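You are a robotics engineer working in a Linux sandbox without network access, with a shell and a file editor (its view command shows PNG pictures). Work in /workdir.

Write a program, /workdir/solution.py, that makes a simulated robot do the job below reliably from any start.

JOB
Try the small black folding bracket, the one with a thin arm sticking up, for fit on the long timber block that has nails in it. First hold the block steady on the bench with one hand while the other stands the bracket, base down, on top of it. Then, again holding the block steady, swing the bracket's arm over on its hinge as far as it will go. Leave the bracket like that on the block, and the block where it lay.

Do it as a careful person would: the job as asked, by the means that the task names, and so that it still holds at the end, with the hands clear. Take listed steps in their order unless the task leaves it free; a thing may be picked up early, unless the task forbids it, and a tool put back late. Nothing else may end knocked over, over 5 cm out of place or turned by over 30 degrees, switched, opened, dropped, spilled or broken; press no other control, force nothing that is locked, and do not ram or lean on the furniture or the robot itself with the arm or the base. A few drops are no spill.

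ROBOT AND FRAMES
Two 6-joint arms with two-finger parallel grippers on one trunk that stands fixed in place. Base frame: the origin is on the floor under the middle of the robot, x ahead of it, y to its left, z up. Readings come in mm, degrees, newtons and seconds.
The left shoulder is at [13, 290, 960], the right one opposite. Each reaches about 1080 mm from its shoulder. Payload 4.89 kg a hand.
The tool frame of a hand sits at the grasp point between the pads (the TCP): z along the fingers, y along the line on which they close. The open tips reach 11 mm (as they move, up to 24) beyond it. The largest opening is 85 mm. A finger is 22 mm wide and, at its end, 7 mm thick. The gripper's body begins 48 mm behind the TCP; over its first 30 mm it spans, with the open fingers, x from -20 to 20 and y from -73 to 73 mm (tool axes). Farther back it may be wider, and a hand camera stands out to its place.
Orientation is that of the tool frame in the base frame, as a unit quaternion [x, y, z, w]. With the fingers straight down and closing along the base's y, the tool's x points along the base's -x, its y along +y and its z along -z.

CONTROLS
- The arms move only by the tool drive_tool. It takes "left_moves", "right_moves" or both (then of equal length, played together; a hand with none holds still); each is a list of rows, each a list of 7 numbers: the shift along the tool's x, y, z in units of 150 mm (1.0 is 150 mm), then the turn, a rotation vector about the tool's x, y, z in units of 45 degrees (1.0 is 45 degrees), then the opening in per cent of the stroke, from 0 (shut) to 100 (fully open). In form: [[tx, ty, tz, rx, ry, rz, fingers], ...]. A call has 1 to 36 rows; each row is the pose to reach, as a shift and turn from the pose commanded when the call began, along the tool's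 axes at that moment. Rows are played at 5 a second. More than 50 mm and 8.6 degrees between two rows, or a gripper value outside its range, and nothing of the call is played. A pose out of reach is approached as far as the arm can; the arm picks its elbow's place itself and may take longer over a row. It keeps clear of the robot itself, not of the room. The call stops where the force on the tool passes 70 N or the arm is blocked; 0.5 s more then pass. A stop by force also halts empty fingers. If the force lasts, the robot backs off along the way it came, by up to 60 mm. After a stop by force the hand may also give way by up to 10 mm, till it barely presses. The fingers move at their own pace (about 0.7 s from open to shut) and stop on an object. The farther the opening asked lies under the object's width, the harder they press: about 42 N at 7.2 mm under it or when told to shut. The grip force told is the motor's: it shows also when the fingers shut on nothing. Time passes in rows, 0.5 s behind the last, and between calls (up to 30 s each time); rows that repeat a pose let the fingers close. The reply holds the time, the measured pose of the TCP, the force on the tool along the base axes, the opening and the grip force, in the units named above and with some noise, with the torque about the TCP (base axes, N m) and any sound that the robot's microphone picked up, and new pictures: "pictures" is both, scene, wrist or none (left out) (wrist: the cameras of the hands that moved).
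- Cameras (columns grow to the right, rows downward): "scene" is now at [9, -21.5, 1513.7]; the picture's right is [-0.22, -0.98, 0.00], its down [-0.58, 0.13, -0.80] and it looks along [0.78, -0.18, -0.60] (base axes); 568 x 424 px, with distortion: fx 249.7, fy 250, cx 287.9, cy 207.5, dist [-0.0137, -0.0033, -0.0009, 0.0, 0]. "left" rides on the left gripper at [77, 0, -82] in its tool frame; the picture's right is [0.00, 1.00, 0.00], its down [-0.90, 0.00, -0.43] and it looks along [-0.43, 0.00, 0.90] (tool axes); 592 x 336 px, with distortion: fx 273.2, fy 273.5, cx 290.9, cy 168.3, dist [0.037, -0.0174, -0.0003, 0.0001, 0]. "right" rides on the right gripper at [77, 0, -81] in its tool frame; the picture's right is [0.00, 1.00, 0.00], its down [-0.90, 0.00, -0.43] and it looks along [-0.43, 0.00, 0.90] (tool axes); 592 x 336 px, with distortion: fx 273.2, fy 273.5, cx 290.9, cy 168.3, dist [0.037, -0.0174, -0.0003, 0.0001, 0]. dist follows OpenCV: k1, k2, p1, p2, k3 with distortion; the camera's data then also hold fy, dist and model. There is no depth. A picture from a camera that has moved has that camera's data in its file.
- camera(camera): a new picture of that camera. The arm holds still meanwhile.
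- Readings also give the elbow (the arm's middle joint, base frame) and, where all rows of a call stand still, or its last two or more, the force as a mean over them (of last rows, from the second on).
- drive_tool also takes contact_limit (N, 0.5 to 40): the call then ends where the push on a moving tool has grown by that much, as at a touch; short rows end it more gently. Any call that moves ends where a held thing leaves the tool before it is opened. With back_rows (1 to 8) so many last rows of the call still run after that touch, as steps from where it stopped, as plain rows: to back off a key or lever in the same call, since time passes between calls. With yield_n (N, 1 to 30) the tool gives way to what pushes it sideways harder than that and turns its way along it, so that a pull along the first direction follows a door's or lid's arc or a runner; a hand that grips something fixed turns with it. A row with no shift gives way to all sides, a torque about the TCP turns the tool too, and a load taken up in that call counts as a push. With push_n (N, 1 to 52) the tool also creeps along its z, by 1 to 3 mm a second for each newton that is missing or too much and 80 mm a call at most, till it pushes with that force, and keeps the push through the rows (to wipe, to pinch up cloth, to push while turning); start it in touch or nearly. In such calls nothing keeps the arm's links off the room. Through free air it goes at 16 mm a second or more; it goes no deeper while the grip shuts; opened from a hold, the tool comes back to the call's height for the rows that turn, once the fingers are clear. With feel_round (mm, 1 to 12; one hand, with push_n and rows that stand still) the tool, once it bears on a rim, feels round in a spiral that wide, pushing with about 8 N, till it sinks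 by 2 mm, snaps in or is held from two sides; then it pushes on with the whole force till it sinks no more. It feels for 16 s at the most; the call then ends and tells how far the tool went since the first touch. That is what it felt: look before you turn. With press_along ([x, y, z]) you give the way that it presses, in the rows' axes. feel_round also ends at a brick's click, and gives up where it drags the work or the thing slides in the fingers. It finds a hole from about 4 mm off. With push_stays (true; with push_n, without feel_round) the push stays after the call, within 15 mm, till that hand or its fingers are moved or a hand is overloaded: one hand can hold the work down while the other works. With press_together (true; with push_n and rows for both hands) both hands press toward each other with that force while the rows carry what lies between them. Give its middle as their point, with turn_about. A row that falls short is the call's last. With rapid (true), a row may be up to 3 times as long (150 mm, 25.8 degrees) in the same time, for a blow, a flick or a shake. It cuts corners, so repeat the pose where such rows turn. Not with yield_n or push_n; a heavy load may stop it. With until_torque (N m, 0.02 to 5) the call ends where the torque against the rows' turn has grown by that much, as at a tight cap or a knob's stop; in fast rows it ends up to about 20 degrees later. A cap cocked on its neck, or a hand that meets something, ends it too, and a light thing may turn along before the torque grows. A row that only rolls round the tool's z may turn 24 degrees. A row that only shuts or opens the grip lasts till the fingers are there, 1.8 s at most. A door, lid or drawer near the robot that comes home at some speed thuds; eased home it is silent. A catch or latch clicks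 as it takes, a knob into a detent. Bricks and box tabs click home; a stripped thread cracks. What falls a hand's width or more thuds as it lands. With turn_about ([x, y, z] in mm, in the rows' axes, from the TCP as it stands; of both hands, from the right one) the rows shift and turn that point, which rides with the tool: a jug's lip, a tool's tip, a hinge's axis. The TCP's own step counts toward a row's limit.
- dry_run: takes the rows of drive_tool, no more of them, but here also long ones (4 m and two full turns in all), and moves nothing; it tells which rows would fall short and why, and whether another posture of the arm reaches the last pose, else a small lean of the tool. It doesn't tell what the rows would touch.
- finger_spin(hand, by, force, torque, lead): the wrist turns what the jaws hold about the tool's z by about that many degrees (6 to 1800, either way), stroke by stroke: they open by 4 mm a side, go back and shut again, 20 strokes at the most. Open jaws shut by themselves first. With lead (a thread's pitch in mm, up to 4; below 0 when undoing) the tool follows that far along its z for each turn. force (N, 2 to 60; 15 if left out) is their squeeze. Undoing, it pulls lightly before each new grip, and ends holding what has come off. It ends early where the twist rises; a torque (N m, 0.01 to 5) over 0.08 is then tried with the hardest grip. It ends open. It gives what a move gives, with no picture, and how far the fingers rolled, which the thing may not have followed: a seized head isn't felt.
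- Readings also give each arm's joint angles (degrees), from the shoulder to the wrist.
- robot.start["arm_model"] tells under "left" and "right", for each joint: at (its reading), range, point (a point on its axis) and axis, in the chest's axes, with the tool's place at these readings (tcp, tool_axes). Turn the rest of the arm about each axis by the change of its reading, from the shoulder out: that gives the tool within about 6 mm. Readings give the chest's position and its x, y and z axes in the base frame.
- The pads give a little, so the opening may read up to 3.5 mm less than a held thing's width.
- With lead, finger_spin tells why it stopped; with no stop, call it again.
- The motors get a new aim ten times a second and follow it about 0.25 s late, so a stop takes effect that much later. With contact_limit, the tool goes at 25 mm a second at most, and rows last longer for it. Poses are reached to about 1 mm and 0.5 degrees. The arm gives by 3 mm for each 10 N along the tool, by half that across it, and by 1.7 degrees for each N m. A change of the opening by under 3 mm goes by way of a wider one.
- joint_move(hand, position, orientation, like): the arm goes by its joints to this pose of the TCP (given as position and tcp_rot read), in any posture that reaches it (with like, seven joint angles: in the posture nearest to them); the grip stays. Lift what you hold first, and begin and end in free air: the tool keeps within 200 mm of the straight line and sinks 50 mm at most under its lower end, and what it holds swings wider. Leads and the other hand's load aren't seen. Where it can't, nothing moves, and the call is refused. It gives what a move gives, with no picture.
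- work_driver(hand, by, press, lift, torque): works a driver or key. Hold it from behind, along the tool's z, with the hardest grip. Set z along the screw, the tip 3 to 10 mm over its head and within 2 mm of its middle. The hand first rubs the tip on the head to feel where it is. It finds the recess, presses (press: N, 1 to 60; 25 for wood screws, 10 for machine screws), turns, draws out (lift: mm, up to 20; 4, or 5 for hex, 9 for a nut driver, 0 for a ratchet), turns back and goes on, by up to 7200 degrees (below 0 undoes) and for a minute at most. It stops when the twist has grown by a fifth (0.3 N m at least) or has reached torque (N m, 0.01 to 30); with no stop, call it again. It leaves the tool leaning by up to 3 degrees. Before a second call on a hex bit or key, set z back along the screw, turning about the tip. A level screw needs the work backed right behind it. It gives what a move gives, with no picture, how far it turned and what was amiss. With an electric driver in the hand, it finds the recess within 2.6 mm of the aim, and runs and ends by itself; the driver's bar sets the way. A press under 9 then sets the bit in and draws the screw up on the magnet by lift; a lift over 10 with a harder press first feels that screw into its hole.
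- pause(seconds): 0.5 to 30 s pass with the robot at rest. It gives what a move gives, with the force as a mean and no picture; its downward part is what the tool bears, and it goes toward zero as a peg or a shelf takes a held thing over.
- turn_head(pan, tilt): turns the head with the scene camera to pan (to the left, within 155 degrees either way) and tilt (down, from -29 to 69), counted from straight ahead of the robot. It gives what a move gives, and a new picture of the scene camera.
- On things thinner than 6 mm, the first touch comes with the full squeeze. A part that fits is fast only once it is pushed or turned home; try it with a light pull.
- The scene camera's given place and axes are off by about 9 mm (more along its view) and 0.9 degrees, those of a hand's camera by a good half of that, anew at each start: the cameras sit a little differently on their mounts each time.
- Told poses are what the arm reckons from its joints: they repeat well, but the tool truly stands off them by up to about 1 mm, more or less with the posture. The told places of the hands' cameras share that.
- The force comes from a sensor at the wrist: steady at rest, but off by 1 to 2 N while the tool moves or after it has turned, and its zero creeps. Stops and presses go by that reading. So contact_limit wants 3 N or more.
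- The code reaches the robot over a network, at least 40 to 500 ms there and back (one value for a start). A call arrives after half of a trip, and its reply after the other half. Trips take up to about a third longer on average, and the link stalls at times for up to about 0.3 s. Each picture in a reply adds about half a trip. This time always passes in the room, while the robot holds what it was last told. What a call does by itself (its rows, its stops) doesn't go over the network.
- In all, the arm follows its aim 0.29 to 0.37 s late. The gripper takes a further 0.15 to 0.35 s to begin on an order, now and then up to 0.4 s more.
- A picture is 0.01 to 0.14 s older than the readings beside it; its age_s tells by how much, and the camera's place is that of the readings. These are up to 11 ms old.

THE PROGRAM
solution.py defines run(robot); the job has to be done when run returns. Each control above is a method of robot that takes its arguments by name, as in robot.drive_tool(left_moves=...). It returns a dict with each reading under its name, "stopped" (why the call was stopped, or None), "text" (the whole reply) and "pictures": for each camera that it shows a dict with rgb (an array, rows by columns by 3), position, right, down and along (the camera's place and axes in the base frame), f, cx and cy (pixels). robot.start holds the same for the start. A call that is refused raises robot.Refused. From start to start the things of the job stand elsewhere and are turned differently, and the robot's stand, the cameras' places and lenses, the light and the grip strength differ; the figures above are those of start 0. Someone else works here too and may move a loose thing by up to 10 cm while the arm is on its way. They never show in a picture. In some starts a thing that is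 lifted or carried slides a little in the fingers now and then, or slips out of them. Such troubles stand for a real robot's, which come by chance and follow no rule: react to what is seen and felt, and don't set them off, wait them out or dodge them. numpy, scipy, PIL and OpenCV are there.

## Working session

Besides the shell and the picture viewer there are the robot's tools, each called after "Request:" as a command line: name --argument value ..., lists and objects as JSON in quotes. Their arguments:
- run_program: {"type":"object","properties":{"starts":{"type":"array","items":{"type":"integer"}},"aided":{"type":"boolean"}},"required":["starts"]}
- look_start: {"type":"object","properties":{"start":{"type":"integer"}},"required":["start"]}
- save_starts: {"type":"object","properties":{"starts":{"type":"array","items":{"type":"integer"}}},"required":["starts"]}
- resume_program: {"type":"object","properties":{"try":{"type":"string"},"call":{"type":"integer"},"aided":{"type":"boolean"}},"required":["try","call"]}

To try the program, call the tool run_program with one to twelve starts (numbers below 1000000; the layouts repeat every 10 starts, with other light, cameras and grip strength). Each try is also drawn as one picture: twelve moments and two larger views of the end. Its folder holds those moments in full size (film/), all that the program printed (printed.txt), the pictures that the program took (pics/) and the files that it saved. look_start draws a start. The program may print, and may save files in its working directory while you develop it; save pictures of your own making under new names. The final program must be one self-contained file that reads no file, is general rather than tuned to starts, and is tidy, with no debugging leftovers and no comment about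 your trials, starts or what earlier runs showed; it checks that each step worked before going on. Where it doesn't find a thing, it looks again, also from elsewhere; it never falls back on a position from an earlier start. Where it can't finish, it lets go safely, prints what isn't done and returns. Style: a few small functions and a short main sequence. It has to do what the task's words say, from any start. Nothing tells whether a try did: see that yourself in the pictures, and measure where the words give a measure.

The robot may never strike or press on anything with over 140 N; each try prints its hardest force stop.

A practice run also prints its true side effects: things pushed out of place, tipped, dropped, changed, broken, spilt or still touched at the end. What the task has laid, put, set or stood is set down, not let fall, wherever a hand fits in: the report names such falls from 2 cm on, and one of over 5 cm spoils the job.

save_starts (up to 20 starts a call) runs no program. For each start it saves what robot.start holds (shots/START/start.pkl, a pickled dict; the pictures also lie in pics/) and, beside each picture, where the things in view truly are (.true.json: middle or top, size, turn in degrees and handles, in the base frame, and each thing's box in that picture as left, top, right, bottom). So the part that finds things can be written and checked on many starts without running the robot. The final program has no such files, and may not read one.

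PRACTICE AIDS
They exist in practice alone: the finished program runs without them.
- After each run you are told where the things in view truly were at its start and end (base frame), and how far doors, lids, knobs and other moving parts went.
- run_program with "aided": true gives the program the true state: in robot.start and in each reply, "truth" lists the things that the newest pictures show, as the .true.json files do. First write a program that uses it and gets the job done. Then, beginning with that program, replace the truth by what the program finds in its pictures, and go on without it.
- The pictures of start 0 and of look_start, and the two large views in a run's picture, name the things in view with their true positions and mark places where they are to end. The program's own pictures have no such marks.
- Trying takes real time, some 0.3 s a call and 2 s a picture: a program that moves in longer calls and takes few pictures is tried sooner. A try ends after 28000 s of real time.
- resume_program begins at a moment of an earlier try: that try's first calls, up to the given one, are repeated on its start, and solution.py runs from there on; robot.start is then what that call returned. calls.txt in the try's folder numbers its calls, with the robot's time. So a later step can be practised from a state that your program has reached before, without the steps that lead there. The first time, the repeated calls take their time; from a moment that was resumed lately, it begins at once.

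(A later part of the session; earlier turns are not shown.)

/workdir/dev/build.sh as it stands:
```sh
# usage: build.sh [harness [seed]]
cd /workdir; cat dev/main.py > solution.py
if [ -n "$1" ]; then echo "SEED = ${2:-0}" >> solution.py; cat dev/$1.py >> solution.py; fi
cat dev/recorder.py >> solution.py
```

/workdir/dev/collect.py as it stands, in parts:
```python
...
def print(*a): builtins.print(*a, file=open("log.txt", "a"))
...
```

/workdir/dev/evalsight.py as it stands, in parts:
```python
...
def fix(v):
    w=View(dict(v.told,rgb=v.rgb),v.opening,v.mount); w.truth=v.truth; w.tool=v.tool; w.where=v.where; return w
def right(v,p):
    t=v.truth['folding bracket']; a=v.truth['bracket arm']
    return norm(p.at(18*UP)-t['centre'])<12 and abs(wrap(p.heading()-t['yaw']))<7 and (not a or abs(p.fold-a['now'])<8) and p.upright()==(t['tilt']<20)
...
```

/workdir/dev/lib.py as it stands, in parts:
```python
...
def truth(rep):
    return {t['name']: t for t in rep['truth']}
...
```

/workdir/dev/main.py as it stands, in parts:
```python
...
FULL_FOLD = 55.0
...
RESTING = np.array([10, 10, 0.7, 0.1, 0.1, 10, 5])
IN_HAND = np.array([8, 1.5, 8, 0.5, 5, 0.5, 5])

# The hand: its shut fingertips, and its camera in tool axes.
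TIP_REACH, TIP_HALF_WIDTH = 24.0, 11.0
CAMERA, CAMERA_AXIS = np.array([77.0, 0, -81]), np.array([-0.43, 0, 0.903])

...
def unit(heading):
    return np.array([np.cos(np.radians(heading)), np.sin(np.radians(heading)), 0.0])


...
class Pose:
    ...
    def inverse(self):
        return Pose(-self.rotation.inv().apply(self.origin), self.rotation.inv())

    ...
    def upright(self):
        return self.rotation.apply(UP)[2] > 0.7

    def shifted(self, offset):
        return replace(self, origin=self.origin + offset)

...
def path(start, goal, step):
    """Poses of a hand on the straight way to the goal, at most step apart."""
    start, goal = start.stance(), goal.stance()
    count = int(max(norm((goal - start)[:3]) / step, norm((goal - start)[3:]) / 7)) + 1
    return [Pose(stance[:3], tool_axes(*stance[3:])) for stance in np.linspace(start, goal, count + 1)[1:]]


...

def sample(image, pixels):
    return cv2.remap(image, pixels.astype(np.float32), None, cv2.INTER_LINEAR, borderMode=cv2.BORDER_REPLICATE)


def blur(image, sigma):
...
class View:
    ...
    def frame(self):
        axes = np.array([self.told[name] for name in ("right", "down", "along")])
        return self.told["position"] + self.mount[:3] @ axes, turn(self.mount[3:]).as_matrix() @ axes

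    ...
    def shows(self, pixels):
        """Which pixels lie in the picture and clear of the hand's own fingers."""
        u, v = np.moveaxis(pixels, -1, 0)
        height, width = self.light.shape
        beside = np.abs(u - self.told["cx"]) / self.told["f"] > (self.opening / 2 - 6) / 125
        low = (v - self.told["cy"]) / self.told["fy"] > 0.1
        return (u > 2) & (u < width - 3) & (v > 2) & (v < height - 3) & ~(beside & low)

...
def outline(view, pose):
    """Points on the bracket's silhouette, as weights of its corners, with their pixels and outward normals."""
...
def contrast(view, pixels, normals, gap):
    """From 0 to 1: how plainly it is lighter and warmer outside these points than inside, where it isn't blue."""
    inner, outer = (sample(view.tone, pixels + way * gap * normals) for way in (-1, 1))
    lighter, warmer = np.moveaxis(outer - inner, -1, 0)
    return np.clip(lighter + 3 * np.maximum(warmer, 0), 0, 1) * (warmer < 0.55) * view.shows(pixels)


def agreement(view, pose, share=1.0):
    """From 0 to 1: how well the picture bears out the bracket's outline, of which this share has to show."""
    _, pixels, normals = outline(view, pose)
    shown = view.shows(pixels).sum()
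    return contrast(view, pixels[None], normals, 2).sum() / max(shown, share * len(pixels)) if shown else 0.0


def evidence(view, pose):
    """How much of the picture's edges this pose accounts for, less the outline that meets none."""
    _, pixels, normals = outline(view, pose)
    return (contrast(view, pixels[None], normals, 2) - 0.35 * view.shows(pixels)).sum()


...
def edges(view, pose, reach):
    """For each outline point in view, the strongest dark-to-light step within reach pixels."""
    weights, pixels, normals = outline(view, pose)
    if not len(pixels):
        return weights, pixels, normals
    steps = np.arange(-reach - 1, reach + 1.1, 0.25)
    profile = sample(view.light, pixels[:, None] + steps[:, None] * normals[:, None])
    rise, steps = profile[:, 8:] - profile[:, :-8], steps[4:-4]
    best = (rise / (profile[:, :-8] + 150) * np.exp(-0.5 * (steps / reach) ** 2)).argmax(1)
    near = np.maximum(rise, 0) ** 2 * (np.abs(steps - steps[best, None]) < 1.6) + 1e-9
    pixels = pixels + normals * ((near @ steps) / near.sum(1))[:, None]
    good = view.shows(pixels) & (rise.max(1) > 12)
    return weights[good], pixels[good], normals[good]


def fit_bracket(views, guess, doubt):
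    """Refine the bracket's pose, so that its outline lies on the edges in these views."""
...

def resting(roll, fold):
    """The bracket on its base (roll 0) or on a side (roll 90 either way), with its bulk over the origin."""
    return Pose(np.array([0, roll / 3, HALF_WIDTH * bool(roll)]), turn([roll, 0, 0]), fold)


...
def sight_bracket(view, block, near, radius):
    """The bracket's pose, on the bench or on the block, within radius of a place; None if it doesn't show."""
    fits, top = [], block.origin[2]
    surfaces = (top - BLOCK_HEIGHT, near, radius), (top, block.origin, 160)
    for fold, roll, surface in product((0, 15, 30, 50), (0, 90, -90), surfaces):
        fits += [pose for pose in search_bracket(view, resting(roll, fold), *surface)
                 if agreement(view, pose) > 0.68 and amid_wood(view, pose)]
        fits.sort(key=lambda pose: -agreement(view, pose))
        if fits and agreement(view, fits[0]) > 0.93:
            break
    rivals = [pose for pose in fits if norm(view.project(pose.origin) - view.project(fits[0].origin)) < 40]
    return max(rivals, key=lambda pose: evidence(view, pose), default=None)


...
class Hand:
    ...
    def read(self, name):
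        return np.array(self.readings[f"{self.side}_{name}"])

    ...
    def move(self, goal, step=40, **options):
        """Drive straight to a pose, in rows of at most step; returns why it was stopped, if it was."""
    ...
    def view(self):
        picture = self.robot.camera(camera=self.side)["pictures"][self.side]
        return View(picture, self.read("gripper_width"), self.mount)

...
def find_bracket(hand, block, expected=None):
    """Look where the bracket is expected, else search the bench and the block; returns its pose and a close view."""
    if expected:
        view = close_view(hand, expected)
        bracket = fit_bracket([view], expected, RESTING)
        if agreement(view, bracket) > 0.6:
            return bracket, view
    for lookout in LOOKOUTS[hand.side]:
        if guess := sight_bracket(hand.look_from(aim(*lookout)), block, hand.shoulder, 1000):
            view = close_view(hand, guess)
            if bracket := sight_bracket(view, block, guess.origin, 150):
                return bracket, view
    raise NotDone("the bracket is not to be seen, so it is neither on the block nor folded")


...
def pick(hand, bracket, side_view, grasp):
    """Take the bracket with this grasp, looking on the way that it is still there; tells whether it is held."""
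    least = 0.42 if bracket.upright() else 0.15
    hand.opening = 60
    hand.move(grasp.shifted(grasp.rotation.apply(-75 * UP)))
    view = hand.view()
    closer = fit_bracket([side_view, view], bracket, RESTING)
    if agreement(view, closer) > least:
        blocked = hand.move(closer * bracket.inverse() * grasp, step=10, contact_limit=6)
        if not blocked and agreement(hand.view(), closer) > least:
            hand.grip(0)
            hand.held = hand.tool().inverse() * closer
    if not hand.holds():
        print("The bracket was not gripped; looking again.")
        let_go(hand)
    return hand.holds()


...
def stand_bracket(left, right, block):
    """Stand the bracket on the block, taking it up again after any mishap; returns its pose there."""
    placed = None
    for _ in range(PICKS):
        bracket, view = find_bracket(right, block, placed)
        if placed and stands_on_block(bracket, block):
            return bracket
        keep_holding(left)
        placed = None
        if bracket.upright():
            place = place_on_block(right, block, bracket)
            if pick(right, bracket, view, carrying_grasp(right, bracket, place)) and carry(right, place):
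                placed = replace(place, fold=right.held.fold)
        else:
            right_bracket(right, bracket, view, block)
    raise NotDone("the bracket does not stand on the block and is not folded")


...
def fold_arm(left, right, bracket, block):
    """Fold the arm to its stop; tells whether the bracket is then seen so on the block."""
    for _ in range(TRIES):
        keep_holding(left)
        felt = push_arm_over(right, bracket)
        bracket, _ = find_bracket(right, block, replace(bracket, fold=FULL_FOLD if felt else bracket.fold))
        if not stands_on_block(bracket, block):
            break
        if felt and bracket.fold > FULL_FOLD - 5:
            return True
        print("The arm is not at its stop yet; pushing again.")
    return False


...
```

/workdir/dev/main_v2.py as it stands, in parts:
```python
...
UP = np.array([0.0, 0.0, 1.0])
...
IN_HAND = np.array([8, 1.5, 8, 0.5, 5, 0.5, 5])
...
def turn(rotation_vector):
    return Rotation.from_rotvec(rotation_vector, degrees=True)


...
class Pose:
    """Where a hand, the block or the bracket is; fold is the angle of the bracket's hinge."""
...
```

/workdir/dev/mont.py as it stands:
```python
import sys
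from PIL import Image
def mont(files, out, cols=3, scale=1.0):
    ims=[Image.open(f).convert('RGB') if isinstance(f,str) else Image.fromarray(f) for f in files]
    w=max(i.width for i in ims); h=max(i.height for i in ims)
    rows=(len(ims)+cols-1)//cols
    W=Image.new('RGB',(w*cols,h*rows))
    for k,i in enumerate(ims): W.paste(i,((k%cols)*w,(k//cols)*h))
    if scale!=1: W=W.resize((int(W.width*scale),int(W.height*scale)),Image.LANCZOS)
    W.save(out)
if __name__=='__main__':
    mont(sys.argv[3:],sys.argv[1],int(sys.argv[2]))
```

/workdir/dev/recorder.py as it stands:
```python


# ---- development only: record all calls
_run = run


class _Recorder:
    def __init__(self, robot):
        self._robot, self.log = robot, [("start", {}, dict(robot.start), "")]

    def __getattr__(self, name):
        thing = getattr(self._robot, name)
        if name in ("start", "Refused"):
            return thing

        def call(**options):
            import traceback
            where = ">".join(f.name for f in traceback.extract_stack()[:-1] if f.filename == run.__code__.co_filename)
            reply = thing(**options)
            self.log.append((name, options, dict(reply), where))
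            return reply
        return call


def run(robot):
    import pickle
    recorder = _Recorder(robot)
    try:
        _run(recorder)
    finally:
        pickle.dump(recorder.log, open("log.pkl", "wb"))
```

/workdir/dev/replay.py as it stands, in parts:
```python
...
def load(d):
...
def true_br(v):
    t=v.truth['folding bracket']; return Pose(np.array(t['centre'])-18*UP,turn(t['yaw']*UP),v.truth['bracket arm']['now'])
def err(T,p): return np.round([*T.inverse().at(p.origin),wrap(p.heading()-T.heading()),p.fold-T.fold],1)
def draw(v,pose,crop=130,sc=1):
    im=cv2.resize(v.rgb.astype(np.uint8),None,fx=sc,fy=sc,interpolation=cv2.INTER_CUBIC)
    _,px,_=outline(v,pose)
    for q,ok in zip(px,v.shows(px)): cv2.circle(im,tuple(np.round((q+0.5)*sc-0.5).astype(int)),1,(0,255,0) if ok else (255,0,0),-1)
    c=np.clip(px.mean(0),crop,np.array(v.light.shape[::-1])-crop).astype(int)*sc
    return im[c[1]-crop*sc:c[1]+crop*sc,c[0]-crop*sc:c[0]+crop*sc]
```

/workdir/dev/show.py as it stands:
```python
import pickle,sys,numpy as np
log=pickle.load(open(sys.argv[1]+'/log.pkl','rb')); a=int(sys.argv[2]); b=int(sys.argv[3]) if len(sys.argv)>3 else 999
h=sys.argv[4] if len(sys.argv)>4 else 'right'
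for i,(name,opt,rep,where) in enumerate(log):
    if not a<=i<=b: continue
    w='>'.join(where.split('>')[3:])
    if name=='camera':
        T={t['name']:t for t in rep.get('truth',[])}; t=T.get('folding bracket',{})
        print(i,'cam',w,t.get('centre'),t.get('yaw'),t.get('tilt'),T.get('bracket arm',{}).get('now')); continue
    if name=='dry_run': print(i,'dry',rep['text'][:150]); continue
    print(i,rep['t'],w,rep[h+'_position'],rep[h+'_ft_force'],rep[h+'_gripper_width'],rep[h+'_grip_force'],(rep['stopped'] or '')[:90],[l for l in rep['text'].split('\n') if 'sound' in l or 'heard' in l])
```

View /workdir/m0.png

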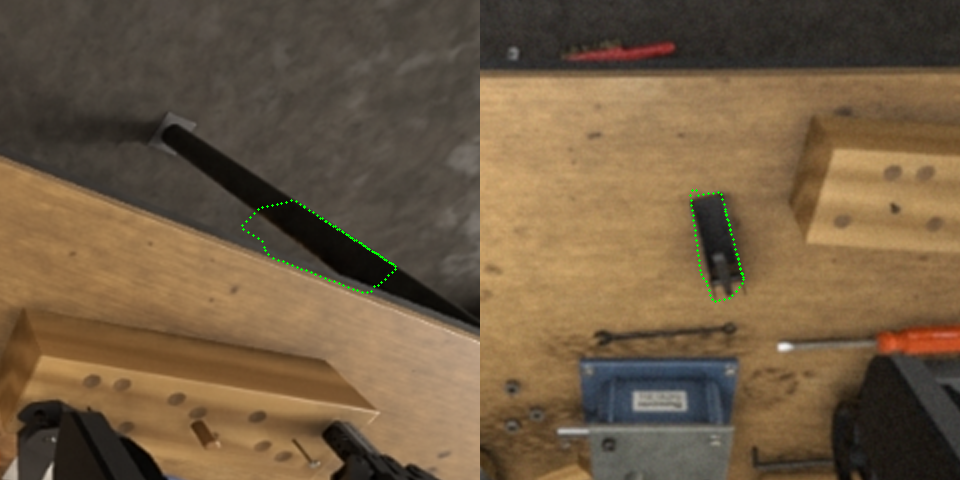

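```bash
cd /workdir; cat > /tmp/v.py <<'E'
import sys; sys.path.insert(0,'/workdir/dev')
from evalsight import *
S=pickle.load(open('/tmp/set.pkl','rb')); ims=[]; side=None; rng=np.random.default_rng(0)
for s in S:
    w=s['view'].where
    if s['kind']=='close': side=s; b=0
    if s['kind']=='pick' and 'right_bracket' in w and s['run']>'017' and s['run']!='021_start205':
        sv=fix(side['view']); v=fix(s['view'])
        if b==0: pos,axes=sv.frame(); b=sight_bracket(sv,side['block'],pos+300*axes[2],150); c=b and fit_bracket([sv,v],b,RESTING)
        if not c: print('none',s['run'],side['i'],sv.truth['folding bracket']); ims.append(sv.rgb.astype(np.uint8)[:320,136:456]); continue
        F=[agreement(v,c.shifted(d*unit(rng.uniform(0,360))),.6) for d in (15,15,30,30,60,60)]
        print(s['run'],s['i'],w.split('>')[-3],round(agreement(v,c,.6),2),round(agreement(v,c),2),round(v.shows(outline(v,c)[1]).mean(),2),np.round(F,2)); ims.append(draw(v,c,160,1))
mont(ims,'/workdir/m0.png',4,0.9)
E
python3 /tmp/v.py
```

```text
017_start112 39 fetch 0.98 0.98 1.0 [0.07 0.05 0.03 0.27 0.03 0.05]
017_start112 54 tip_up 0.95 0.95 1.0 [0.36 0.06 0.07 0.13 0.03 0.06]
none 017_start115 36 {'name': 'folding bracket', 'centre': [579.0, -138.0, 956.0], 'size': [108.0, 32.0, 36.0], 'yaw': 84.0, 'tilt': 90, 'foot_top_z': [940.0, 972.0]}
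017_start115 54 fetch 0.74 0.74 1.0 [0.07 0.08 0.25 0.07 0.04 0.1 ]
017_start115 69 fetch 0.74 0.74 1.0 [0.04 0.07 0.05 0.05 0.04 0.04]
none 017_start115 75 {'name': 'folding bracket', 'centre': [579.0, -138.0, 956.0], 'size': [108.0, 32.0, 36.0], 'yaw': 84.0, 'tilt': 90, 'foot_top_z': [940.0, 972.0]}
none 017_start115 84 {'name': 'folding bracket', 'centre': [579.0, -138.0, 956.0], 'size': [108.0, 32.0, 36.0], 'yaw': 84.0, 'tilt': 90, 'foot_top_z': [940.0, 972.0]}
none 018_start115 36 {'name': 'folding bracket', 'centre': [579.0, -138.0, 956.0], 'size': [108.0, 32.0, 36.0], 'yaw': 84.0, 'tilt': 90, 'foot_top_z': [940.0, 972.0]}
none 018_start115 36 {'name': 'folding bracket', 'centre': [579.0, -138.0, 956.0], 'size': [108.0, 32.0, 36.0], 'yaw': 84.0, 'tilt': 90, 'foot_top_z': [940.0, 972.0]}
018_start115 56 tip_up 0.97 0.97 1.0 [0.35 0.07 0.05 0.05 0.14 0.04]
018_start115 58 tip_up 0.9 0.88 0.97 [0.03 0.05 0.08 0.02 0.05 0.08]
```

View /workdir/m0.png

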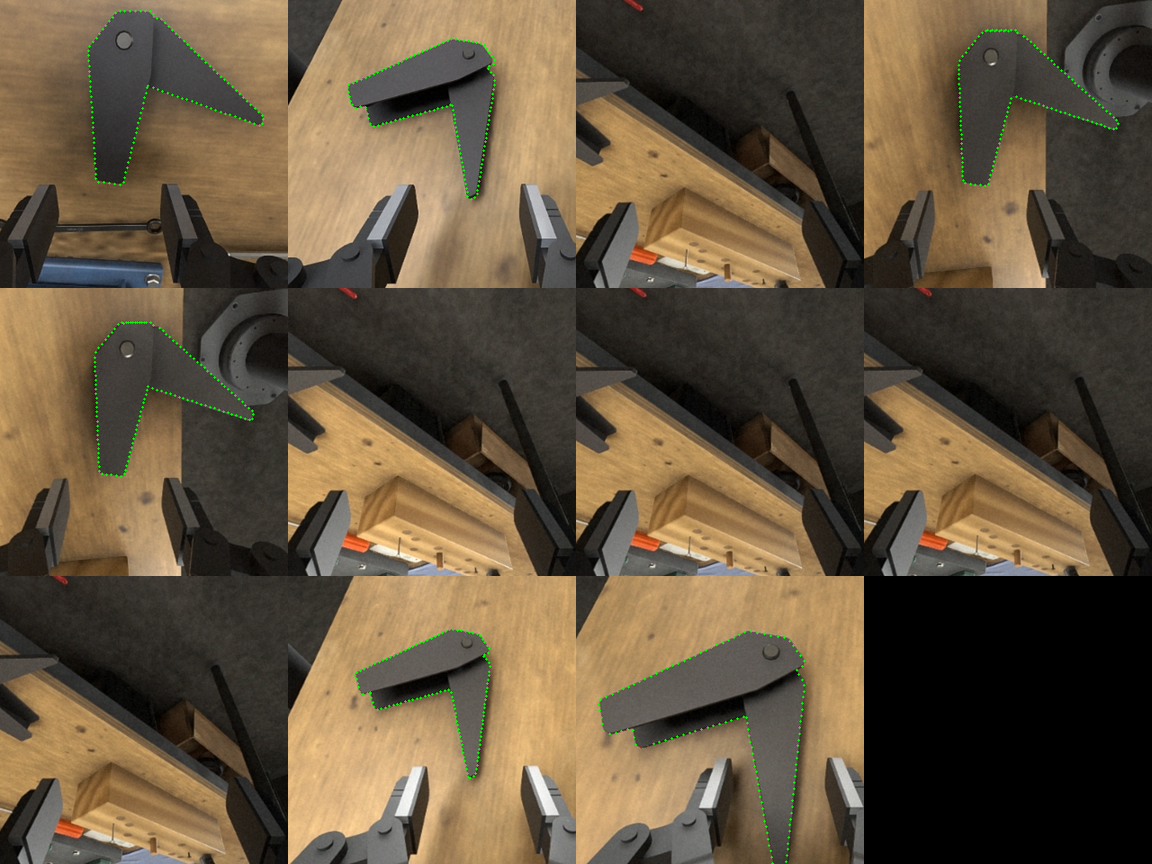

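```bash
cd /workdir; cat > /tmp/v.py <<'E'
import sys; sys.path.insert(0,'/workdir/dev')
from evalsight import *
import main_v2
V,b=load('018_start115'); ks=[i for i,v in V.items() if 'fetch>pick' in v.where]; print(ks)
v=V[ks[0]]; t=v.truth['folding bracket']
c=max((fit_bracket([v],Pose(np.array([*t['centre'][:2],940.]),turn(t['yaw']*UP))*Pose(np.array([0,r/5,16.]),turn([r,0,0])),RESTING) for r in(90,-90)),key=lambda p:agreement(v,p))
print([round(agreement(V[k],c,.6),2) for k in ks],[round(agreement(V[k],c),2) for k in ks])
# in-hand fits: new against old choice
import glob
n=0;bad=[];low=[]
for d in sorted(glob.glob('runs/02[01]*'))+sorted(glob.glob('runs/018*')):
    V,b=load(d[5:])
    for i,v in V.items():
        t=v.truth.get('folding bracket')
        if 'bring' not in v.where or not t or t['tilt']>8: continue
        T=true_br(v); 
        for up in (0,20,40):
            fits=[fit_bracket([v],T.shifted((up-s)*UP),IN_HAND) for s in range(0,49,12)]
            p=max(fits,key=lambda f:agreement(v,f,.6)); q=max(fits,key=lambda f:agreement(v,f)); n+=1
            e=norm(p.origin-T.origin); low.append((round(float(agreement(v,p,.6)),2),round(float(v.shows(outline(v,p)[1]).mean()),2)))
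            if e>3.5 or norm(q.origin-T.origin)>3.5: bad.append((d[5:],i,up,round(e,1),round(norm(q.origin-T.origin),1)))
print(n,bad,sorted(low)[:5],min(l[1] for l in low))
E
python3 /tmp/v.py
```

```text
[39, 41]
[np.float64(0.74), np.float64(0.73)] [np.float64(0.74), np.float32(0.68)]
183 [('021_start204', 32, 0, np.float64(3.7), np.float64(3.7)), ('021_start204', 32, 20, np.float64(3.7), np.float64(3.7)), ('021_start204', 32, 40, np.float64(3.6), np.float64(3.6)), ('021_start205', 195, 0, np.float64(3.5), np.float64(3.5)), ('021_start205', 195, 20, np.float64(3.7), np.float64(3.7)), ('021_start205', 195, 40, np.float64(3.8), np.float64(3.8)), ('021_start205', 197, 20, np.float64(3.5), np.float64(3.5)), ('021_start205', 197, 40, np.float64(3.6), np.float64(3.6)), ('021_start207', 43, 0, np.float64(3.8), np.float64(3.8)), ('021_start207', 43, 20, np.float64(3.8), np.float64(3.8)), ('021_start207', 43, 40, np.float64(3.8), np.float64(3.8))] [(0.65, 0.55), (0.65, 0.55), (0.65, 0.55), (0.67, 0.48), (0.67, 0.48)] 0.44
```

```bash
cd /workdir; cat > /tmp/v.py <<'E'
import sys; sys.path.insert(0,'/workdir/dev')
from evalsight import *
S=pickle.load(open('/tmp/set.pkl','rb')); rng=np.random.default_rng(1); O=[]
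for s in S:
    if s['kind']!='close' or not s['true'] or s['true'].origin[2]<1000: continue
    v=fix(s['view']); T=true_br(v)
    if not v.shows(outline(v,T)[1]).mean()>0.8: print('hidden',s['run'],s['i']); continue
    g=Pose(T.origin+[*rng.normal(0,3,2),0],turn(rng.normal(0,2)*UP)*T.rotation)
    fits=[fit_bracket([v],replace(g,fold=f),RESTING) for f in range(0,56,11)]
    p=max(fits,key=lambda f:evidence(v,f)); w=max([evidence(v,f) for f in fits if abs(f.fold-T.fold)>6],default=0)
    O.append((round(float(p.fold-T.fold),1),round(float(norm(p.origin-T.origin)),1),round(float(agreement(v,p)),2),round(float(w/evidence(v,p)),2),T.fold,s['run'][1:3]+s['run'][9:],s['i']))
print(len(O)); 
for k,rev in((0,0),(0,1),(1,1),(2,0),(3,1)): print(k,sorted(O,key=lambda o:o[k],reverse=bool(rev))[:4])
E
python3 /tmp/v.py
```

```text
72
0 [(-1.9, 1.9, 0.93, 0.71, 55.0, '12117', 45), (-0.7, 2.6, 0.97, 0.79, 55.0, '20106', 47), (-0.7, 1.9, 0.99, 0.73, 55.0, '21207', 60), (-0.6, 1.5, 0.98, 0.72, 55.0, '160', 99)]
0 [(1.9, 2.1, 0.76, 0.88, 0.8, '12116', 51), (1.8, 2.1, 0.75, 0.89, 0.7, '10106', 40), (1.7, 2.2, 0.75, 0.86, 0.6, '12106', 39), (1.3, 2.2, 0.72, 0.88, 0.8, '10106', 44)]
1 [(0.2, 3.0, 0.85, 0.73, 0.0, '21204', 40), (0.1, 2.9, 0.98, 0.7, 55.0, '18111', 73), (0.0, 2.9, 0.97, 0.67, 55.0, '21204', 47), (-0.1, 2.7, 0.9, 0.75, 0.6, '20117', 40)]
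2 [(1.3, 2.2, 0.72, 0.88, 0.8, '10106', 44), (1.8, 2.1, 0.75, 0.89, 0.7, '10106', 40), (1.7, 2.2, 0.75, 0.86, 0.6, '12106', 39), (1.9, 2.1, 0.76, 0.88, 0.8, '12116', 51)]
3 [(1.8, 2.1, 0.75, 0.89, 0.7, '10106', 40), (1.3, 2.2, 0.72, 0.88, 0.8, '10106', 44), (1.9, 2.1, 0.76, 0.88, 0.8, '12116', 51), (1.7, 2.2, 0.75, 0.86, 0.6, '12106', 39)]
```

```bash
cd /workdir; python3 - <<'E'
p='/workdir/dev/main.py'; s=open(p).read()
def rep(a,b):
    global s
    assert s.count(a)==1,(s.count(a),a); s=s.replace(a,b)
rep('''def sample(image, pixels):
''','''def sample(image, pixels):
    if not pixels.size:
        return np.zeros(pixels.shape[:-1] + image.shape[2:])
''')
rep('''    shown = view.shows(pixels).sum()
    return contrast(view, pixels[None], normals, 2).sum() / max(shown, share * len(pixels)) if shown else 0.0
''','''    return contrast(view, pixels[None], normals, 2).sum() / max(view.shows(pixels).sum(), share * len(pixels), 1)
''')
rep('''    if not len(pixels):
        return weights, pixels, normals
''','')
rep('''IN_HAND = np.array([8, 1.5, 8, 0.5, 5, 0.5, 5])
''','''IN_HAND = np.array([8, 1.5, 8, 0.5, 5, 0.5, 5])

# How well a picture has to agree with the bracket's outline: to find it, to search no further, to grip it.
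LIKELY, CERTAIN, STILL_THERE = 0.68, 0.93, 0.55
''')
rep('> 0.68 and','> LIKELY and'); rep('> 0.93:','> CERTAIN:')
rep('''        bracket = fit_bracket([view], expected, RESTING)
        if agreement(view, bracket) > 0.6:
''','''        fits = [fit_bracket([view], replace(expected, fold=fold), RESTING) for fold in np.linspace(0, FULL_FOLD, 6)]
        bracket = max(fits, key=lambda fit: evidence(view, fit))
        if agreement(view, bracket) > LIKELY:
''')
rep('''    least = 0.42 if bracket.upright() else 0.15
''','')
rep('if agreement(view, closer) > least:','if agreement(view, closer, 0.6) > STILL_THERE:')
rep('agreement(hand.view(), closer) > least:','agreement(hand.view(), closer, 0.6) > STILL_THERE:')
rep('placed = replace(place, fold=right.held.fold)','placed = place')
rep('find_bracket(right, block, replace(bracket, fold=FULL_FOLD if felt else bracket.fold))','find_bracket(right, block, bracket)')
open(p,'w').write(s)
E
cat dev/moved.py; python3 dev/moved.py 2>&1 | tail -20; cat dev/tipper.py; sh dev/build.sh
```

```text
import sys,copy; sys.path.insert(0,'/workdir/dev')
from replay import *
rng=np.random.default_rng(0); R={}
for d in ('012_start102','012_start104','012_start106','012_start108','012_start111','012_start113','012_start115','012_start117'):
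    V,b=load(d); side,pre,last=V[22],V[24],V[26]; p0=fit_bracket([side],true_br(side),RESTING)
    for size in (0,10,20,30,50,80):
        for k in range(1 if size==0 else 4):
            off=size*unit(rng.uniform(0,360)); s=copy.copy(side); s.told=dict(side.told,position=side.told['position']+off)
            q=fit_bracket([s,pre],p0.shifted(off),RESTING); R.setdefault(size,[]).append((agreement(pre,q),agreement(last,q),norm(q.origin-p0.origin)))
for k,v in R.items(): print(k,np.round(np.percentile(v,[0,50,90,100],axis=0).T,2).tolist())
0 [[0.88, 0.94, 0.96, 0.96], [0.75, 0.85, 0.87, 0.88], [0.33, 0.85, 1.65, 1.9]]
10 [[0.06, 0.65, 0.76, 0.84], [0.03, 0.47, 0.72, 0.81], [8.3, 9.93, 10.34, 10.7]]
20 [[0.04, 0.11, 0.26, 0.6], [0.02, 0.08, 0.15, 0.52], [19.24, 19.95, 20.39, 21.28]]
30 [[0.04, 0.09, 0.56, 0.61], [0.03, 0.09, 0.44, 0.66], [28.75, 30.03, 30.61, 30.84]]
50 [[0.01, 0.03, 0.11, 0.17], [0.0, 0.01, 0.09, 0.12], [49.35, 50.09, 50.31, 50.55]]
80 [[0.01, 0.02, 0.09, 0.29], [0.0, 0.01, 0.05, 0.31], [78.76, 79.98, 80.15, 80.83]]


# ---- development only: lay the bracket on its side first
_stand_bracket = stand_bracket


def stand_bracket(left, right, block):
    rng = np.random.default_rng(int(abs(right.robot.start["right_position"][0] * 10)) + SEED)
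    bracket, view = find_bracket(right, block)
    if bracket.upright() and pick(right, bracket, view, aim(bracket.on_arm(ARM_GRIP), right.nearest_heading(bracket.origin, bracket.heading(), 180), 10, 5)):
        share = rng.uniform(0, 1)
        place = bracket.origin * share + (1 - share) * (block.origin - 270 * unit(facing(block) + 90))
        place[2] = bracket.origin[2] + 35
        swing = rng.uniform(-60, 90) - right.tool().stance()[3]
        goal = Pose(place, turn((bracket.heading() + swing) * UP) * turn([rng.choice([-42, 42]), 0, 0]))
        right.shift(35 * UP)
        right.move(goal * right.held.inverse())
        set_down(right)
    return _stand_bracket(left, right, block)
```

Request:
run_program --starts '[205,115,112]' --aided true

```text
start 205: the program ran to its end; ended at 238 s after 87 calls; force stops 0; side effects: none; picture: runs/022_start205/film.png
truly, at the start (base frame, mm): timber block middle [633.0, 191.0, 975.0], turned 91.0 degrees; folding bracket middle [557.0, -285.0, 958.0], turned 69.0 degrees; bracket arm middle [549.0, -306.0, 995.0], turned to 0.0 degrees (shut 0.0, open 55.0); started nail middle [634.0, 91.0, 1017.0], slid to 0.0 (shut 0.0, open 28.0); beech dowel middle [633.0, 181.0, 1010.0], slid to 0.0 (shut 0.0, open 25.0); black combination spanner middle [826.0, -184.0, 942.0], turned -84.0 degrees; hex nut middle [915.0, -370.0, 945.0], turned -44.0 degrees; filler pipe middle [965.0, -220.0, 1067.0], turned to 0.0 degrees (shut 0.0, open 180.0); gearbox cover middle [940.0, -190.0, 1028.0], slid to 0.0 (shut -1.0, open 1.0)
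truly, at the end (base frame, mm): timber block middle [633.0, 191.0, 975.0], turned 91.0 degrees; folding bracket middle [631.0, 131.0, 1028.0], turned 46.0 degrees; bracket arm middle [630.0, 130.0, 1035.0], turned to 55.0 degrees (shut 0.0, open 55.0); rusty nail middle [632.0, 281.0, 998.0], slid to 0.0 (shut 0.0, open 30.0); beech dowel middle [633.0, 181.0, 1010.0], slid to 0.0 (shut 0.0, open 25.0); started nail middle [634.0, 91.0, 1017.0], slid to -0.0 (shut 0.0, open 28.0); broad plastic scraper middle [826.0, 247.0, 942.0], turned -87.0 degrees; orange flat screwdriver middle [830.0, 48.0, 953.0], turned -86.0 degrees; shaft handwheel middle [950.0, 97.0, 1019.0], turned to -0.0 degrees (shut 0.0, open 360.0); microfibre cloth middle [953.0, 497.0, 943.0], its own corners [[788.0, 666.0, 944.0], [785.0, 343.0, 943.0], [1108.0, 334.0, 944.0], [1111.0, 658.0, 943.0]], 100% lying open; socket cap screw middle [898.0, -246.0, 1037.0], turned to 0.0 degrees (shut 0.0, open 360.0)
truly, parts that move: bracket arm turns from 0 (shut) to 55 (open) degrees: 0 at the start, 0 to 55 on the way, 55 at the end; started nail slides from 0 (shut) to 28 (open) mm: 0 at the start, 0 to 0 on the way, -0 at the end; beech dowel slides from 0 (shut) to 25 (open) mm: 0 at the start, 0 to 0 on the way, 0 at the end; filler pipe turns from 0 (shut) to 180 (open) degrees: 0 at the start, 0 to 0 on the way, 0 at the end; gearbox cover slides from -1 (shut) to 1 (open) mm: 0 at the start, 0 to 0 on the way, 0 at the end; rusty nail slides from 0 (shut) to 30 (open) mm: 0 at the start, 0 to 0 on the way, 0 at the end; socket cap screw turns from 0 (shut) to 360 (open) degrees: 0 at the start, 0 to 0 on the way, 0 at the end; shaft handwheel turns from 0 (shut) to 360 (open) degrees: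 -0 at the start, -0 to -0 on the way, -0 at the end
The bracket was not gripped; looking again.
The bracket slipped out of the fingers.
The bracket slipped out of the fingers.

start 115: the program ran to its end; ended at 114 s after 50 calls; force stops 0; side effects: none; picture: runs/022_start115/film.png
truly, at the start (base frame, mm): timber block middle [633.0, 191.0, 975.0], turned 91.0 degrees; folding bracket middle [557.0, -285.0, 958.0], turned 69.0 degrees; bracket arm middle [549.0, -306.0, 995.0], turned to 0.0 degrees (shut 0.0, open 55.0); started nail middle [634.0, 91.0, 1017.0], slid to 0.0 (shut 0.0, open 28.0); beech dowel middle [633.0, 181.0, 1010.0], slid to 0.0 (shut 0.0, open 25.0)
truly, at the end (base frame, mm): timber block middle [633.0, 191.0, 975.0], turned 91.0 degrees; folding bracket middle [628.0, 129.0, 1028.0], turned 46.0 degrees; bracket arm middle [627.0, 128.0, 1035.0], turned to 55.0 degrees (shut 0.0, open 55.0); rusty nail middle [632.0, 281.0, 998.0], slid to 0.0 (shut 0.0, open 30.0); beech dowel middle [633.0, 181.0, 1010.0], slid to 0.0 (shut 0.0, open 25.0); started nail middle [634.0, 91.0, 1017.0], slid to -0.0 (shut 0.0, open 28.0); broad plastic scraper middle [826.0, 247.0, 942.0], turned -87.0 degrees; orange flat screwdriver middle [830.0, 48.0, 953.0], turned -86.0 degrees; shaft handwheel middle [950.0, 97.0, 1019.0], turned to -0.0 degrees (shut 0.0, open 360.0); microfibre cloth middle [953.0, 497.0, 943.0], its own corners [[788.0, 666.0, 944.0], [785.0, 343.0, 943.0], [1108.0, 334.0, 944.0], [1111.0, 658.0, 943.0]], 100% lying open; socket cap screw middle [898.0, -246.0, 1037.0], turned to 0.0 degrees (shut 0.0, open 360.0)
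truly, parts that move: bracket arm turns from 0 (shut) to 55 (open) degrees: 0 at the start, 0 to 55 on the way, 55 at the end; started nail slides from 0 (shut) to 28 (open) mm: 0 at the start, 0 to 0 on the way, -0 at the end; beech dowel slides from 0 (shut) to 25 (open) mm: 0 at the start, 0 to 0 on the way, 0 at the end; rusty nail slides from 0 (shut) to 30 (open) mm: 0 at the start, 0 to 0 on the way, 0 at the end; socket cap screw turns from 0 (shut) to 360 (open) degrees: 0 at the start, 0 to 0 on the way, 0 at the end; shaft handwheel turns from 0 (shut) to 360 (open) degrees: -0 at the start, -0 to -0 on the way, -0 at the end; hex cover bolt turns from 0 (shut) to 180 (open) degrees: 0 at the start, 0 to 0 on the way, 0 at the end; split pin slides from 0 (shut) to 26 (open) mm: -0 at the start, -0 to -0 on the way, -0 at the end

start 112: the program ran to its end; ended at 91 s after 50 calls; force stops 0; side effects: none; picture: runs/022_start112/film.png
truly, at the start (base frame, mm): timber block middle [636.0, 166.0, 975.0], turned 101.0 degrees; folding bracket middle [703.0, -189.0, 958.0], turned -56.0 degrees; bracket arm middle [690.0, -171.0, 995.0], turned to 0.0 degrees (shut 0.0, open 55.0); beech dowel middle [638.0, 156.0, 1010.0], slid to 0.0 (shut 0.0, open 25.0); started nail middle [654.0, 68.0, 1017.0], slid to 0.0 (shut 0.0, open 28.0); rusty nail middle [619.0, 254.0, 998.0], slid to 0.0 (shut 0.0, open 30.0)
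truly, at the end (base frame, mm): timber block middle [636.0, 166.0, 975.0], turned 101.0 degrees; folding bracket middle [642.0, 105.0, 1028.0], turned 56.0 degrees; bracket arm middle [641.0, 105.0, 1035.0], turned to 55.0 degrees (shut 0.0, open 55.0); rusty nail middle [620.0, 255.0, 998.0], slid to 0.0 (shut 0.0, open 30.0); beech dowel middle [638.0, 156.0, 1010.0], slid to 0.0 (shut 0.0, open 25.0); started nail middle [654.0, 68.0, 1017.0], slid to 0.0 (shut 0.0, open 28.0); broad plastic scraper middle [826.0, 248.0, 942.0], turned -87.0 degrees; orange flat screwdriver middle [830.0, 48.0, 953.0], turned -86.0 degrees; shaft handwheel middle [950.0, 97.0, 1019.0], turned to -0.0 degrees (shut 0.0, open 360.0); socket cap screw middle [898.0, -246.0, 1037.0], turned to 0.0 degrees (shut 0.0, open 360.0)
truly, parts that move: bracket arm turns from 0 (shut) to 55 (open) degrees: 0 at the start, 0 to 55 on the way, 55 at the end; beech dowel slides from 0 (shut) to 25 (open) mm: 0 at the start, 0 to 0 on the way, 0 at the end; started nail slides from 0 (shut) to 28 (open) mm: 0 at the start, 0 to 0 on the way, 0 at the end; rusty nail slides from 0 (shut) to 30 (open) mm: 0 at the start, 0 to 0 on the way, 0 at the end; socket cap screw turns from 0 (shut) to 360 (open) degrees: 0 at the start, 0 to 0 on the way, 0 at the end; shaft handwheel turns from 0 (shut) to 360 (open) degrees: -0 at the start, -0 to -0 on the way, -0 at the end; gearbox cover slides from -1 (shut) to 1 (open) mm: 0 at the start, 0 to 0 on the way, 0 at the end; filler pipe turns from 0 (shut) to 180 (open) degrees: 0 at the start, 0 to 0 on the way, 0 at the end
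```

```bash
cd /workdir; python3 dev/story.py '022_*'; python3 dev/show.py runs/022_start205 19 40 right | cut -c1-230
```

```text
022_start112 20 find [703,-189,958]y-56 t0 f0.0 | 28 grip 7.9 | 40 find/close_view [642,105,1028]y56 t0 f0.0 | 47 find/close_view [642,105,1028]y56 t0 f55.0
022_start115 20 find [557,-285,958]y69 t0 f0.0 | 28 grip 8.1 | 47 find/close_view [628,129,1028]y46 t0 f55.0
022_start205 20 find [557,-285,958]y69 t0 f0.0 | 39 grip 7.9 | 40 carry/bring STOP 6 (right hand): the held thing left the tool; the comma | 44 find [550,-290,958]y73 t0 f9.2 | 52 grip 7.9 | 53 carry/bring STOP 6 (right hand): the held thing left the tool; the comma | 57 find [551,-284,958]y74 t0 f2.1 | 65 grip 7.9 | 77 find/close_view [631,131,1028]y46 t0 f0.0 | 84 find/close_view [631,131,1028]y46 t0 f55.0
19 34.1 find_bracket>look_from>move>follow [560.2, -209.6, 1329.1] [-0.9, 0.3, -0.4] 85.1 0.0  []
20 cam find_bracket>look_from>view [557.0, -285.0, 958.0] 69.0 0 0.0
21 57.2 find_bracket>close_view>look_at>look_from>move>follow [451.1, -338.8, 1131.0] [0.8, 0.7, -0.3] 85.1 0.0  []
22 cam find_bracket>close_view>look_at>look_from>view [557.0, -285.0, 958.0] 69.0 0 0.0
23 dry every row is in reach
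24 61.5 pick>move>follow [542.5, -328.1, 1092.3] [2.2, 1.4, -1.5] 51.2 0.0  []
25 cam pick>view [557.0, -285.0, 958.0] 69.0 0 0.0
26 66.0 pick>move>follow [551.4, -297.5, 1024.7] [-0.3, -0.5, -0.2] 51.2 0.1  []
27 cam pick>view [557.0, -285.0, 958.0] 69.0 0 0.0
28 68.3 pick>let_go>grip>follow [552.4, -297.5, 1024.9] [-0.5, -0.4, -0.5] 51.2 0.0  []
29 69.6 pick>let_go>shift>move>follow [541.0, -327.9, 1092.3] [-0.8, -0.9, -0.5] 51.2 0.0  []
30 72.8 find_bracket>look_from>move>follow [560.3, -209.2, 1329.6] [-3.7, -1.6, 1.0] 85.1 0.0  []
31 cam find_bracket>look_from>view [557.0, -285.0, 958.0] 69.0 0 0.0
32 94.4 find_bracket>close_view>look_at>look_from>move>follow [452.4, -339.6, 1131.2] [-2.5, -0.8, 0.9] 85.1 0.0  []
33 cam find_bracket>close_view>look_at>look_from>view [557.0, -285.0, 958.0] 69.0 0 0.0
34 dry every row is in reach
35 99.5 pick>move>follow [541.9, -328.5, 1092.5] [-0.8, 0.3, -0.2] 51.2 0.0  []
36 cam pick>view [557.0, -285.0, 958.0] 69.0 0 0.0
37 104.2 pick>move>follow [551.5, -298.1, 1026.3] [0.1, -0.2, -0.6] 51.2 0.2  []
38 cam pick>view [557.0, -285.0, 958.0] 69.0 0 0.0
39 107.3 pick>grip>follow [551.8, -298.4, 1025.8] [-0.2, 0.0, 0.1] 7.9 28.6  []
40 109.8 carry>bring>move>follow [550.9, -299.0, 1154.7] [0.2, -0.1, -0.7] 0.0 18.0 stopped in row 6 (right hand): the held thing left the tool; the commanded pose is now the []
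```

```bash
cd /workdir; cat > /tmp/v.py <<'E'
import sys; sys.path.insert(0,'/workdir/dev')
from replay import *
V,b=load('022_start205'); ims=[]
def drawc(v,pose,sc=1):
    im=cv2.resize(v.rgb.astype(np.uint8),None,fx=sc,fy=sc,interpolation=cv2.INTER_CUBIC)
    _,px,n=outline(v,pose); c=contrast(v,px[None],n,2)[0]
    for q,k in zip(px,c): cv2.circle(im,tuple(np.round((q+0.5)*sc-0.5).astype(int)),1,(int(255*(1-k)),int(255*k),0),-1)
    return im[:336*sc,130*sc:466*sc]
for a,p,l in((22,25,27),(33,36,38),(46,49,51),(59,62,64)):
    s=V[a]; pos,axes=s.frame(); g=sight_bracket(s,b,pos+300*axes[2],150); c=fit_bracket([s,V[p]],g,RESTING); T=true_br(s); f=fit_bracket([V[l]],c,RESTING)
    print(err(T,g),err(T,c),err(T,f),[round(agreement(V[k],c,.6),2) for k in(a,p,l)],round(agreement(V[l],f,.6),2))
    if a<40: ims+=[drawc(V[k],c) for k in(a,p,l)]
mont(ims,'/workdir/m0.png',3,1.2)
E
python3 /tmp/v.py
```

```text
[-1.1 -0.9 -0.   0.6  1.5] [-1.6 -0.1  0.7  0.9  1.1] [-1.4  1.9  1.   1.3  2. ] [np.float64(0.99), np.float64(0.88), np.float64(0.43)] 0.82
[-1.  -1.4 -0.1  0.8  1.5] [-1.6 -0.6  0.7  0.5  1.1] [-1.4  1.6  0.9  1.5  1.7] [np.float64(1.0), np.float64(0.89), np.float64(0.44)] 0.82
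[-0.8 -1.2 -0.2  0.1  1.3] [-1.7  0.2  1.1  0.1  0.8] [-1.2  1.6  1.3  0.4 -1. ] [np.float64(0.99), np.float64(0.84), np.float64(0.6)] 0.77
[-1.1 -1.8 -0.1  0.2  1.5] [-2.1 -0.5  1.2  0.1  1.1] [-2.   1.3  1.2  0.7  0.7] [np.float64(0.99), np.float64(0.84), np.float64(0.49)] 0.79
```

View /workdir/m0.png

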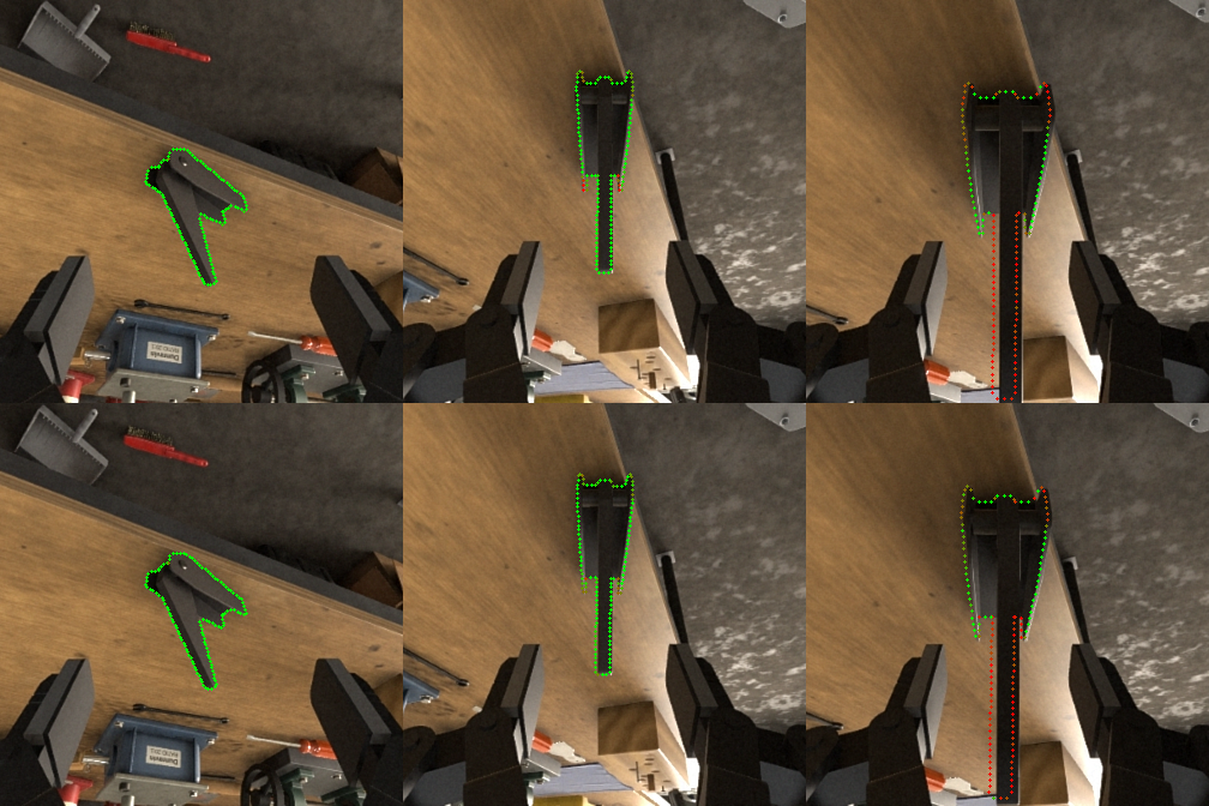

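```bash
cd /workdir; python3 - <<'E'
p='/workdir/dev/main.py'; s=open(p).read()
def rep(a,b):
    global s
    assert s.count(a)==1,(s.count(a),a); s=s.replace(a,b)
rep('''    view = hand.view()
    closer = fit_bracket([side_view, view], bracket, RESTING)
    if agreement(view, closer, 0.6) > STILL_THERE:
        blocked = hand.move(closer * bracket.inverse() * grasp, step=10, contact_limit=6)
        if not blocked and agreement(hand.view(), closer, 0.6) > STILL_THERE:
''','''    if closer := confirm_bracket([side_view, hand.view()], bracket):
        blocked = hand.move(closer * bracket.inverse() * grasp, step=10, contact_limit=6)
        if not blocked and confirm_bracket([hand.view()], closer):
''')
rep('''def resting(roll, fold):''','''def confirm_bracket(views, guess):
    """The bracket's pose, refined by these views; None if the last of them doesn't show it there."""
    pose = fit_bracket(views, guess, RESTING)
    return pose if agreement(views[-1], pose, 0.6) > STILL_THERE and norm(pose.origin - guess.origin) < 8 else None


def resting(roll, fold):''')
open(p,'w').write(s)
E
cat > dev/moved.py <<'E'
import sys,copy,glob; sys.path.insert(0,'/workdir/dev')
from replay import *
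rng=np.random.default_rng(0); R={}
for d in sorted(glob.glob('runs/021*')+glob.glob('runs/022*')+glob.glob('runs/018*')):
    if d.endswith('021_start205'): continue
    V,b=load(d[5:]); ks=list(V)
    for a,p,l in zip(ks,ks[1:],ks[2:]):
        if not('close_view' in V[a].where and V[p].where.endswith('bracket>pick>view') and V[l].where.endswith('bracket>pick>view')): continue
        side,pre,last=V[a],V[p],V[l]
        if side.truth['folding bracket']['tilt']>5: continue
        p0=fit_bracket([side],true_br(side),RESTING)
        for size in (0,10,20,30,50,80):
            for k in range(1 if size==0 else 3):
                off=size*unit(rng.uniform(0,360)); s=copy.copy(side); s.told=dict(side.told,position=side.told['position']+off)
                q=fit_bracket([s,pre],p0.shifted(off),RESTING); f=fit_bracket([last],q,RESTING)
                R.setdefault(size,[]).append((agreement(pre,q,.6),agreement(last,f,.6),norm(q.origin-p0.origin-off),norm(f.origin-q.origin),bool(confirm_bracket([s,pre],p0.shifted(off)) and confirm_bracket([last],q))))
for k,v in R.items(): v=np.array(v,float); print(k,len(v),np.round(np.percentile(v[:,:4],[0,50,90,100],axis=0).T,2).tolist(),'accepted',v[:,4].sum())
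E
python3 dev/moved.py
```

```text
0 26 [[0.84, 0.93, 0.97, 0.97], [0.77, 0.96, 0.99, 0.99], [0.41, 0.98, 1.83, 2.13], [0.33, 0.57, 1.64, 2.36]] accepted 26.0
10 78 [[0.05, 0.13, 0.7, 0.75], [0.08, 0.31, 0.96, 0.99], [0.05, 0.68, 4.66, 6.66], [0.25, 5.82, 10.21, 11.9]] accepted 6.0
20 78 [[0.04, 0.12, 0.6, 0.69], [0.09, 0.21, 0.81, 0.99], [0.01, 0.65, 4.54, 6.16], [0.51, 5.49, 14.39, 21.64]] accepted 4.0
30 78 [[0.03, 0.11, 0.26, 0.57], [0.07, 0.16, 0.55, 0.97], [0.04, 0.62, 1.79, 5.05], [0.5, 5.27, 15.2, 29.85]] accepted 0.0
50 78 [[0.01, 0.05, 0.17, 0.52], [0.01, 0.09, 0.27, 0.79], [0.04, 0.44, 0.92, 3.16], [0.0, 4.25, 14.18, 30.8]] accepted 0.0
80 78 [[0.01, 0.04, 0.17, 0.28], [0.0, 0.03, 0.32, 0.47], [0.02, 0.43, 0.84, 2.05], [0.0, 3.47, 9.0, 33.84]] accepted 0.0
```

```bash
cd /workdir; cat dev/slips.py; python3 dev/slips.py 2>&1 | cut -c1-200 | tail -50
```

```text
import pickle,sys,glob,numpy as np
for d in sorted(sum((glob.glob('/workdir/runs/'+p) for p in sys.argv[1:]),[])):
    log=pickle.load(open(d+'/log.pkl','rb')); o=[]; was=False; pend=None; first=None; blk=[]
    for i,(n,opt,r,w) in enumerate(log):
        if n=='drive_tool':
            holds=4<r['right_gripper_width']<40 and r['right_grip_force']>5
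            if was and r['right_gripper_width']<4: pend=f"{i}:lost@{[round(v) for v in r['right_position']]}"
            was=holds
        T={t['name']:t for t in r.get('truth',[])}; t=T.get('folding bracket')
        if 'timber block' in T: blk.append(T['timber block']['centre'])
        if pend and t and n=='camera': o.append(f"{pend}->{[round(v) for v in t['centre']]} yaw{t['yaw']:.0f} tilt{t['tilt']} f{T.get('bracket arm',{}).get('now')}"); pend=None
    if blk and np.ptp(blk,axis=0).max()>3: o.append(f"BLOCK MOVED {np.ptp(blk,axis=0)}")
    if o: print(d.split('/')[-1],*o,sep='\n   ')
```

```bash
cd /workdir; python3 dev/slips.py '01*' '02*' 2>&1 | cut -c1-200 | tail -70
```

```text
010_start104
   28:lost@[769, -197, 1154]->[784, -187, 958] yaw37 tilt0 f7.2
   38:lost@[778, -190, 1150]->[786, -185, 958] yaw36 tilt0 f12.1
   63:lost@[734, 71, 1124]->[752, 158, 1026] yaw77 tilt90 f4.4
Traceback (most recent call last):
  File "/workdir/dev/slips.py", line 3, in <module>
    log=pickle.load(open(d+'/log.pkl','rb')); o=[]; was=False; pend=None; first=None; blk=[]
                    ~~~~^^^^^^^^^^^^^^^^^^^
FileNotFoundError: [Errno 2] No such file or directory: '/workdir/runs/011_start104/log.pkl'
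```

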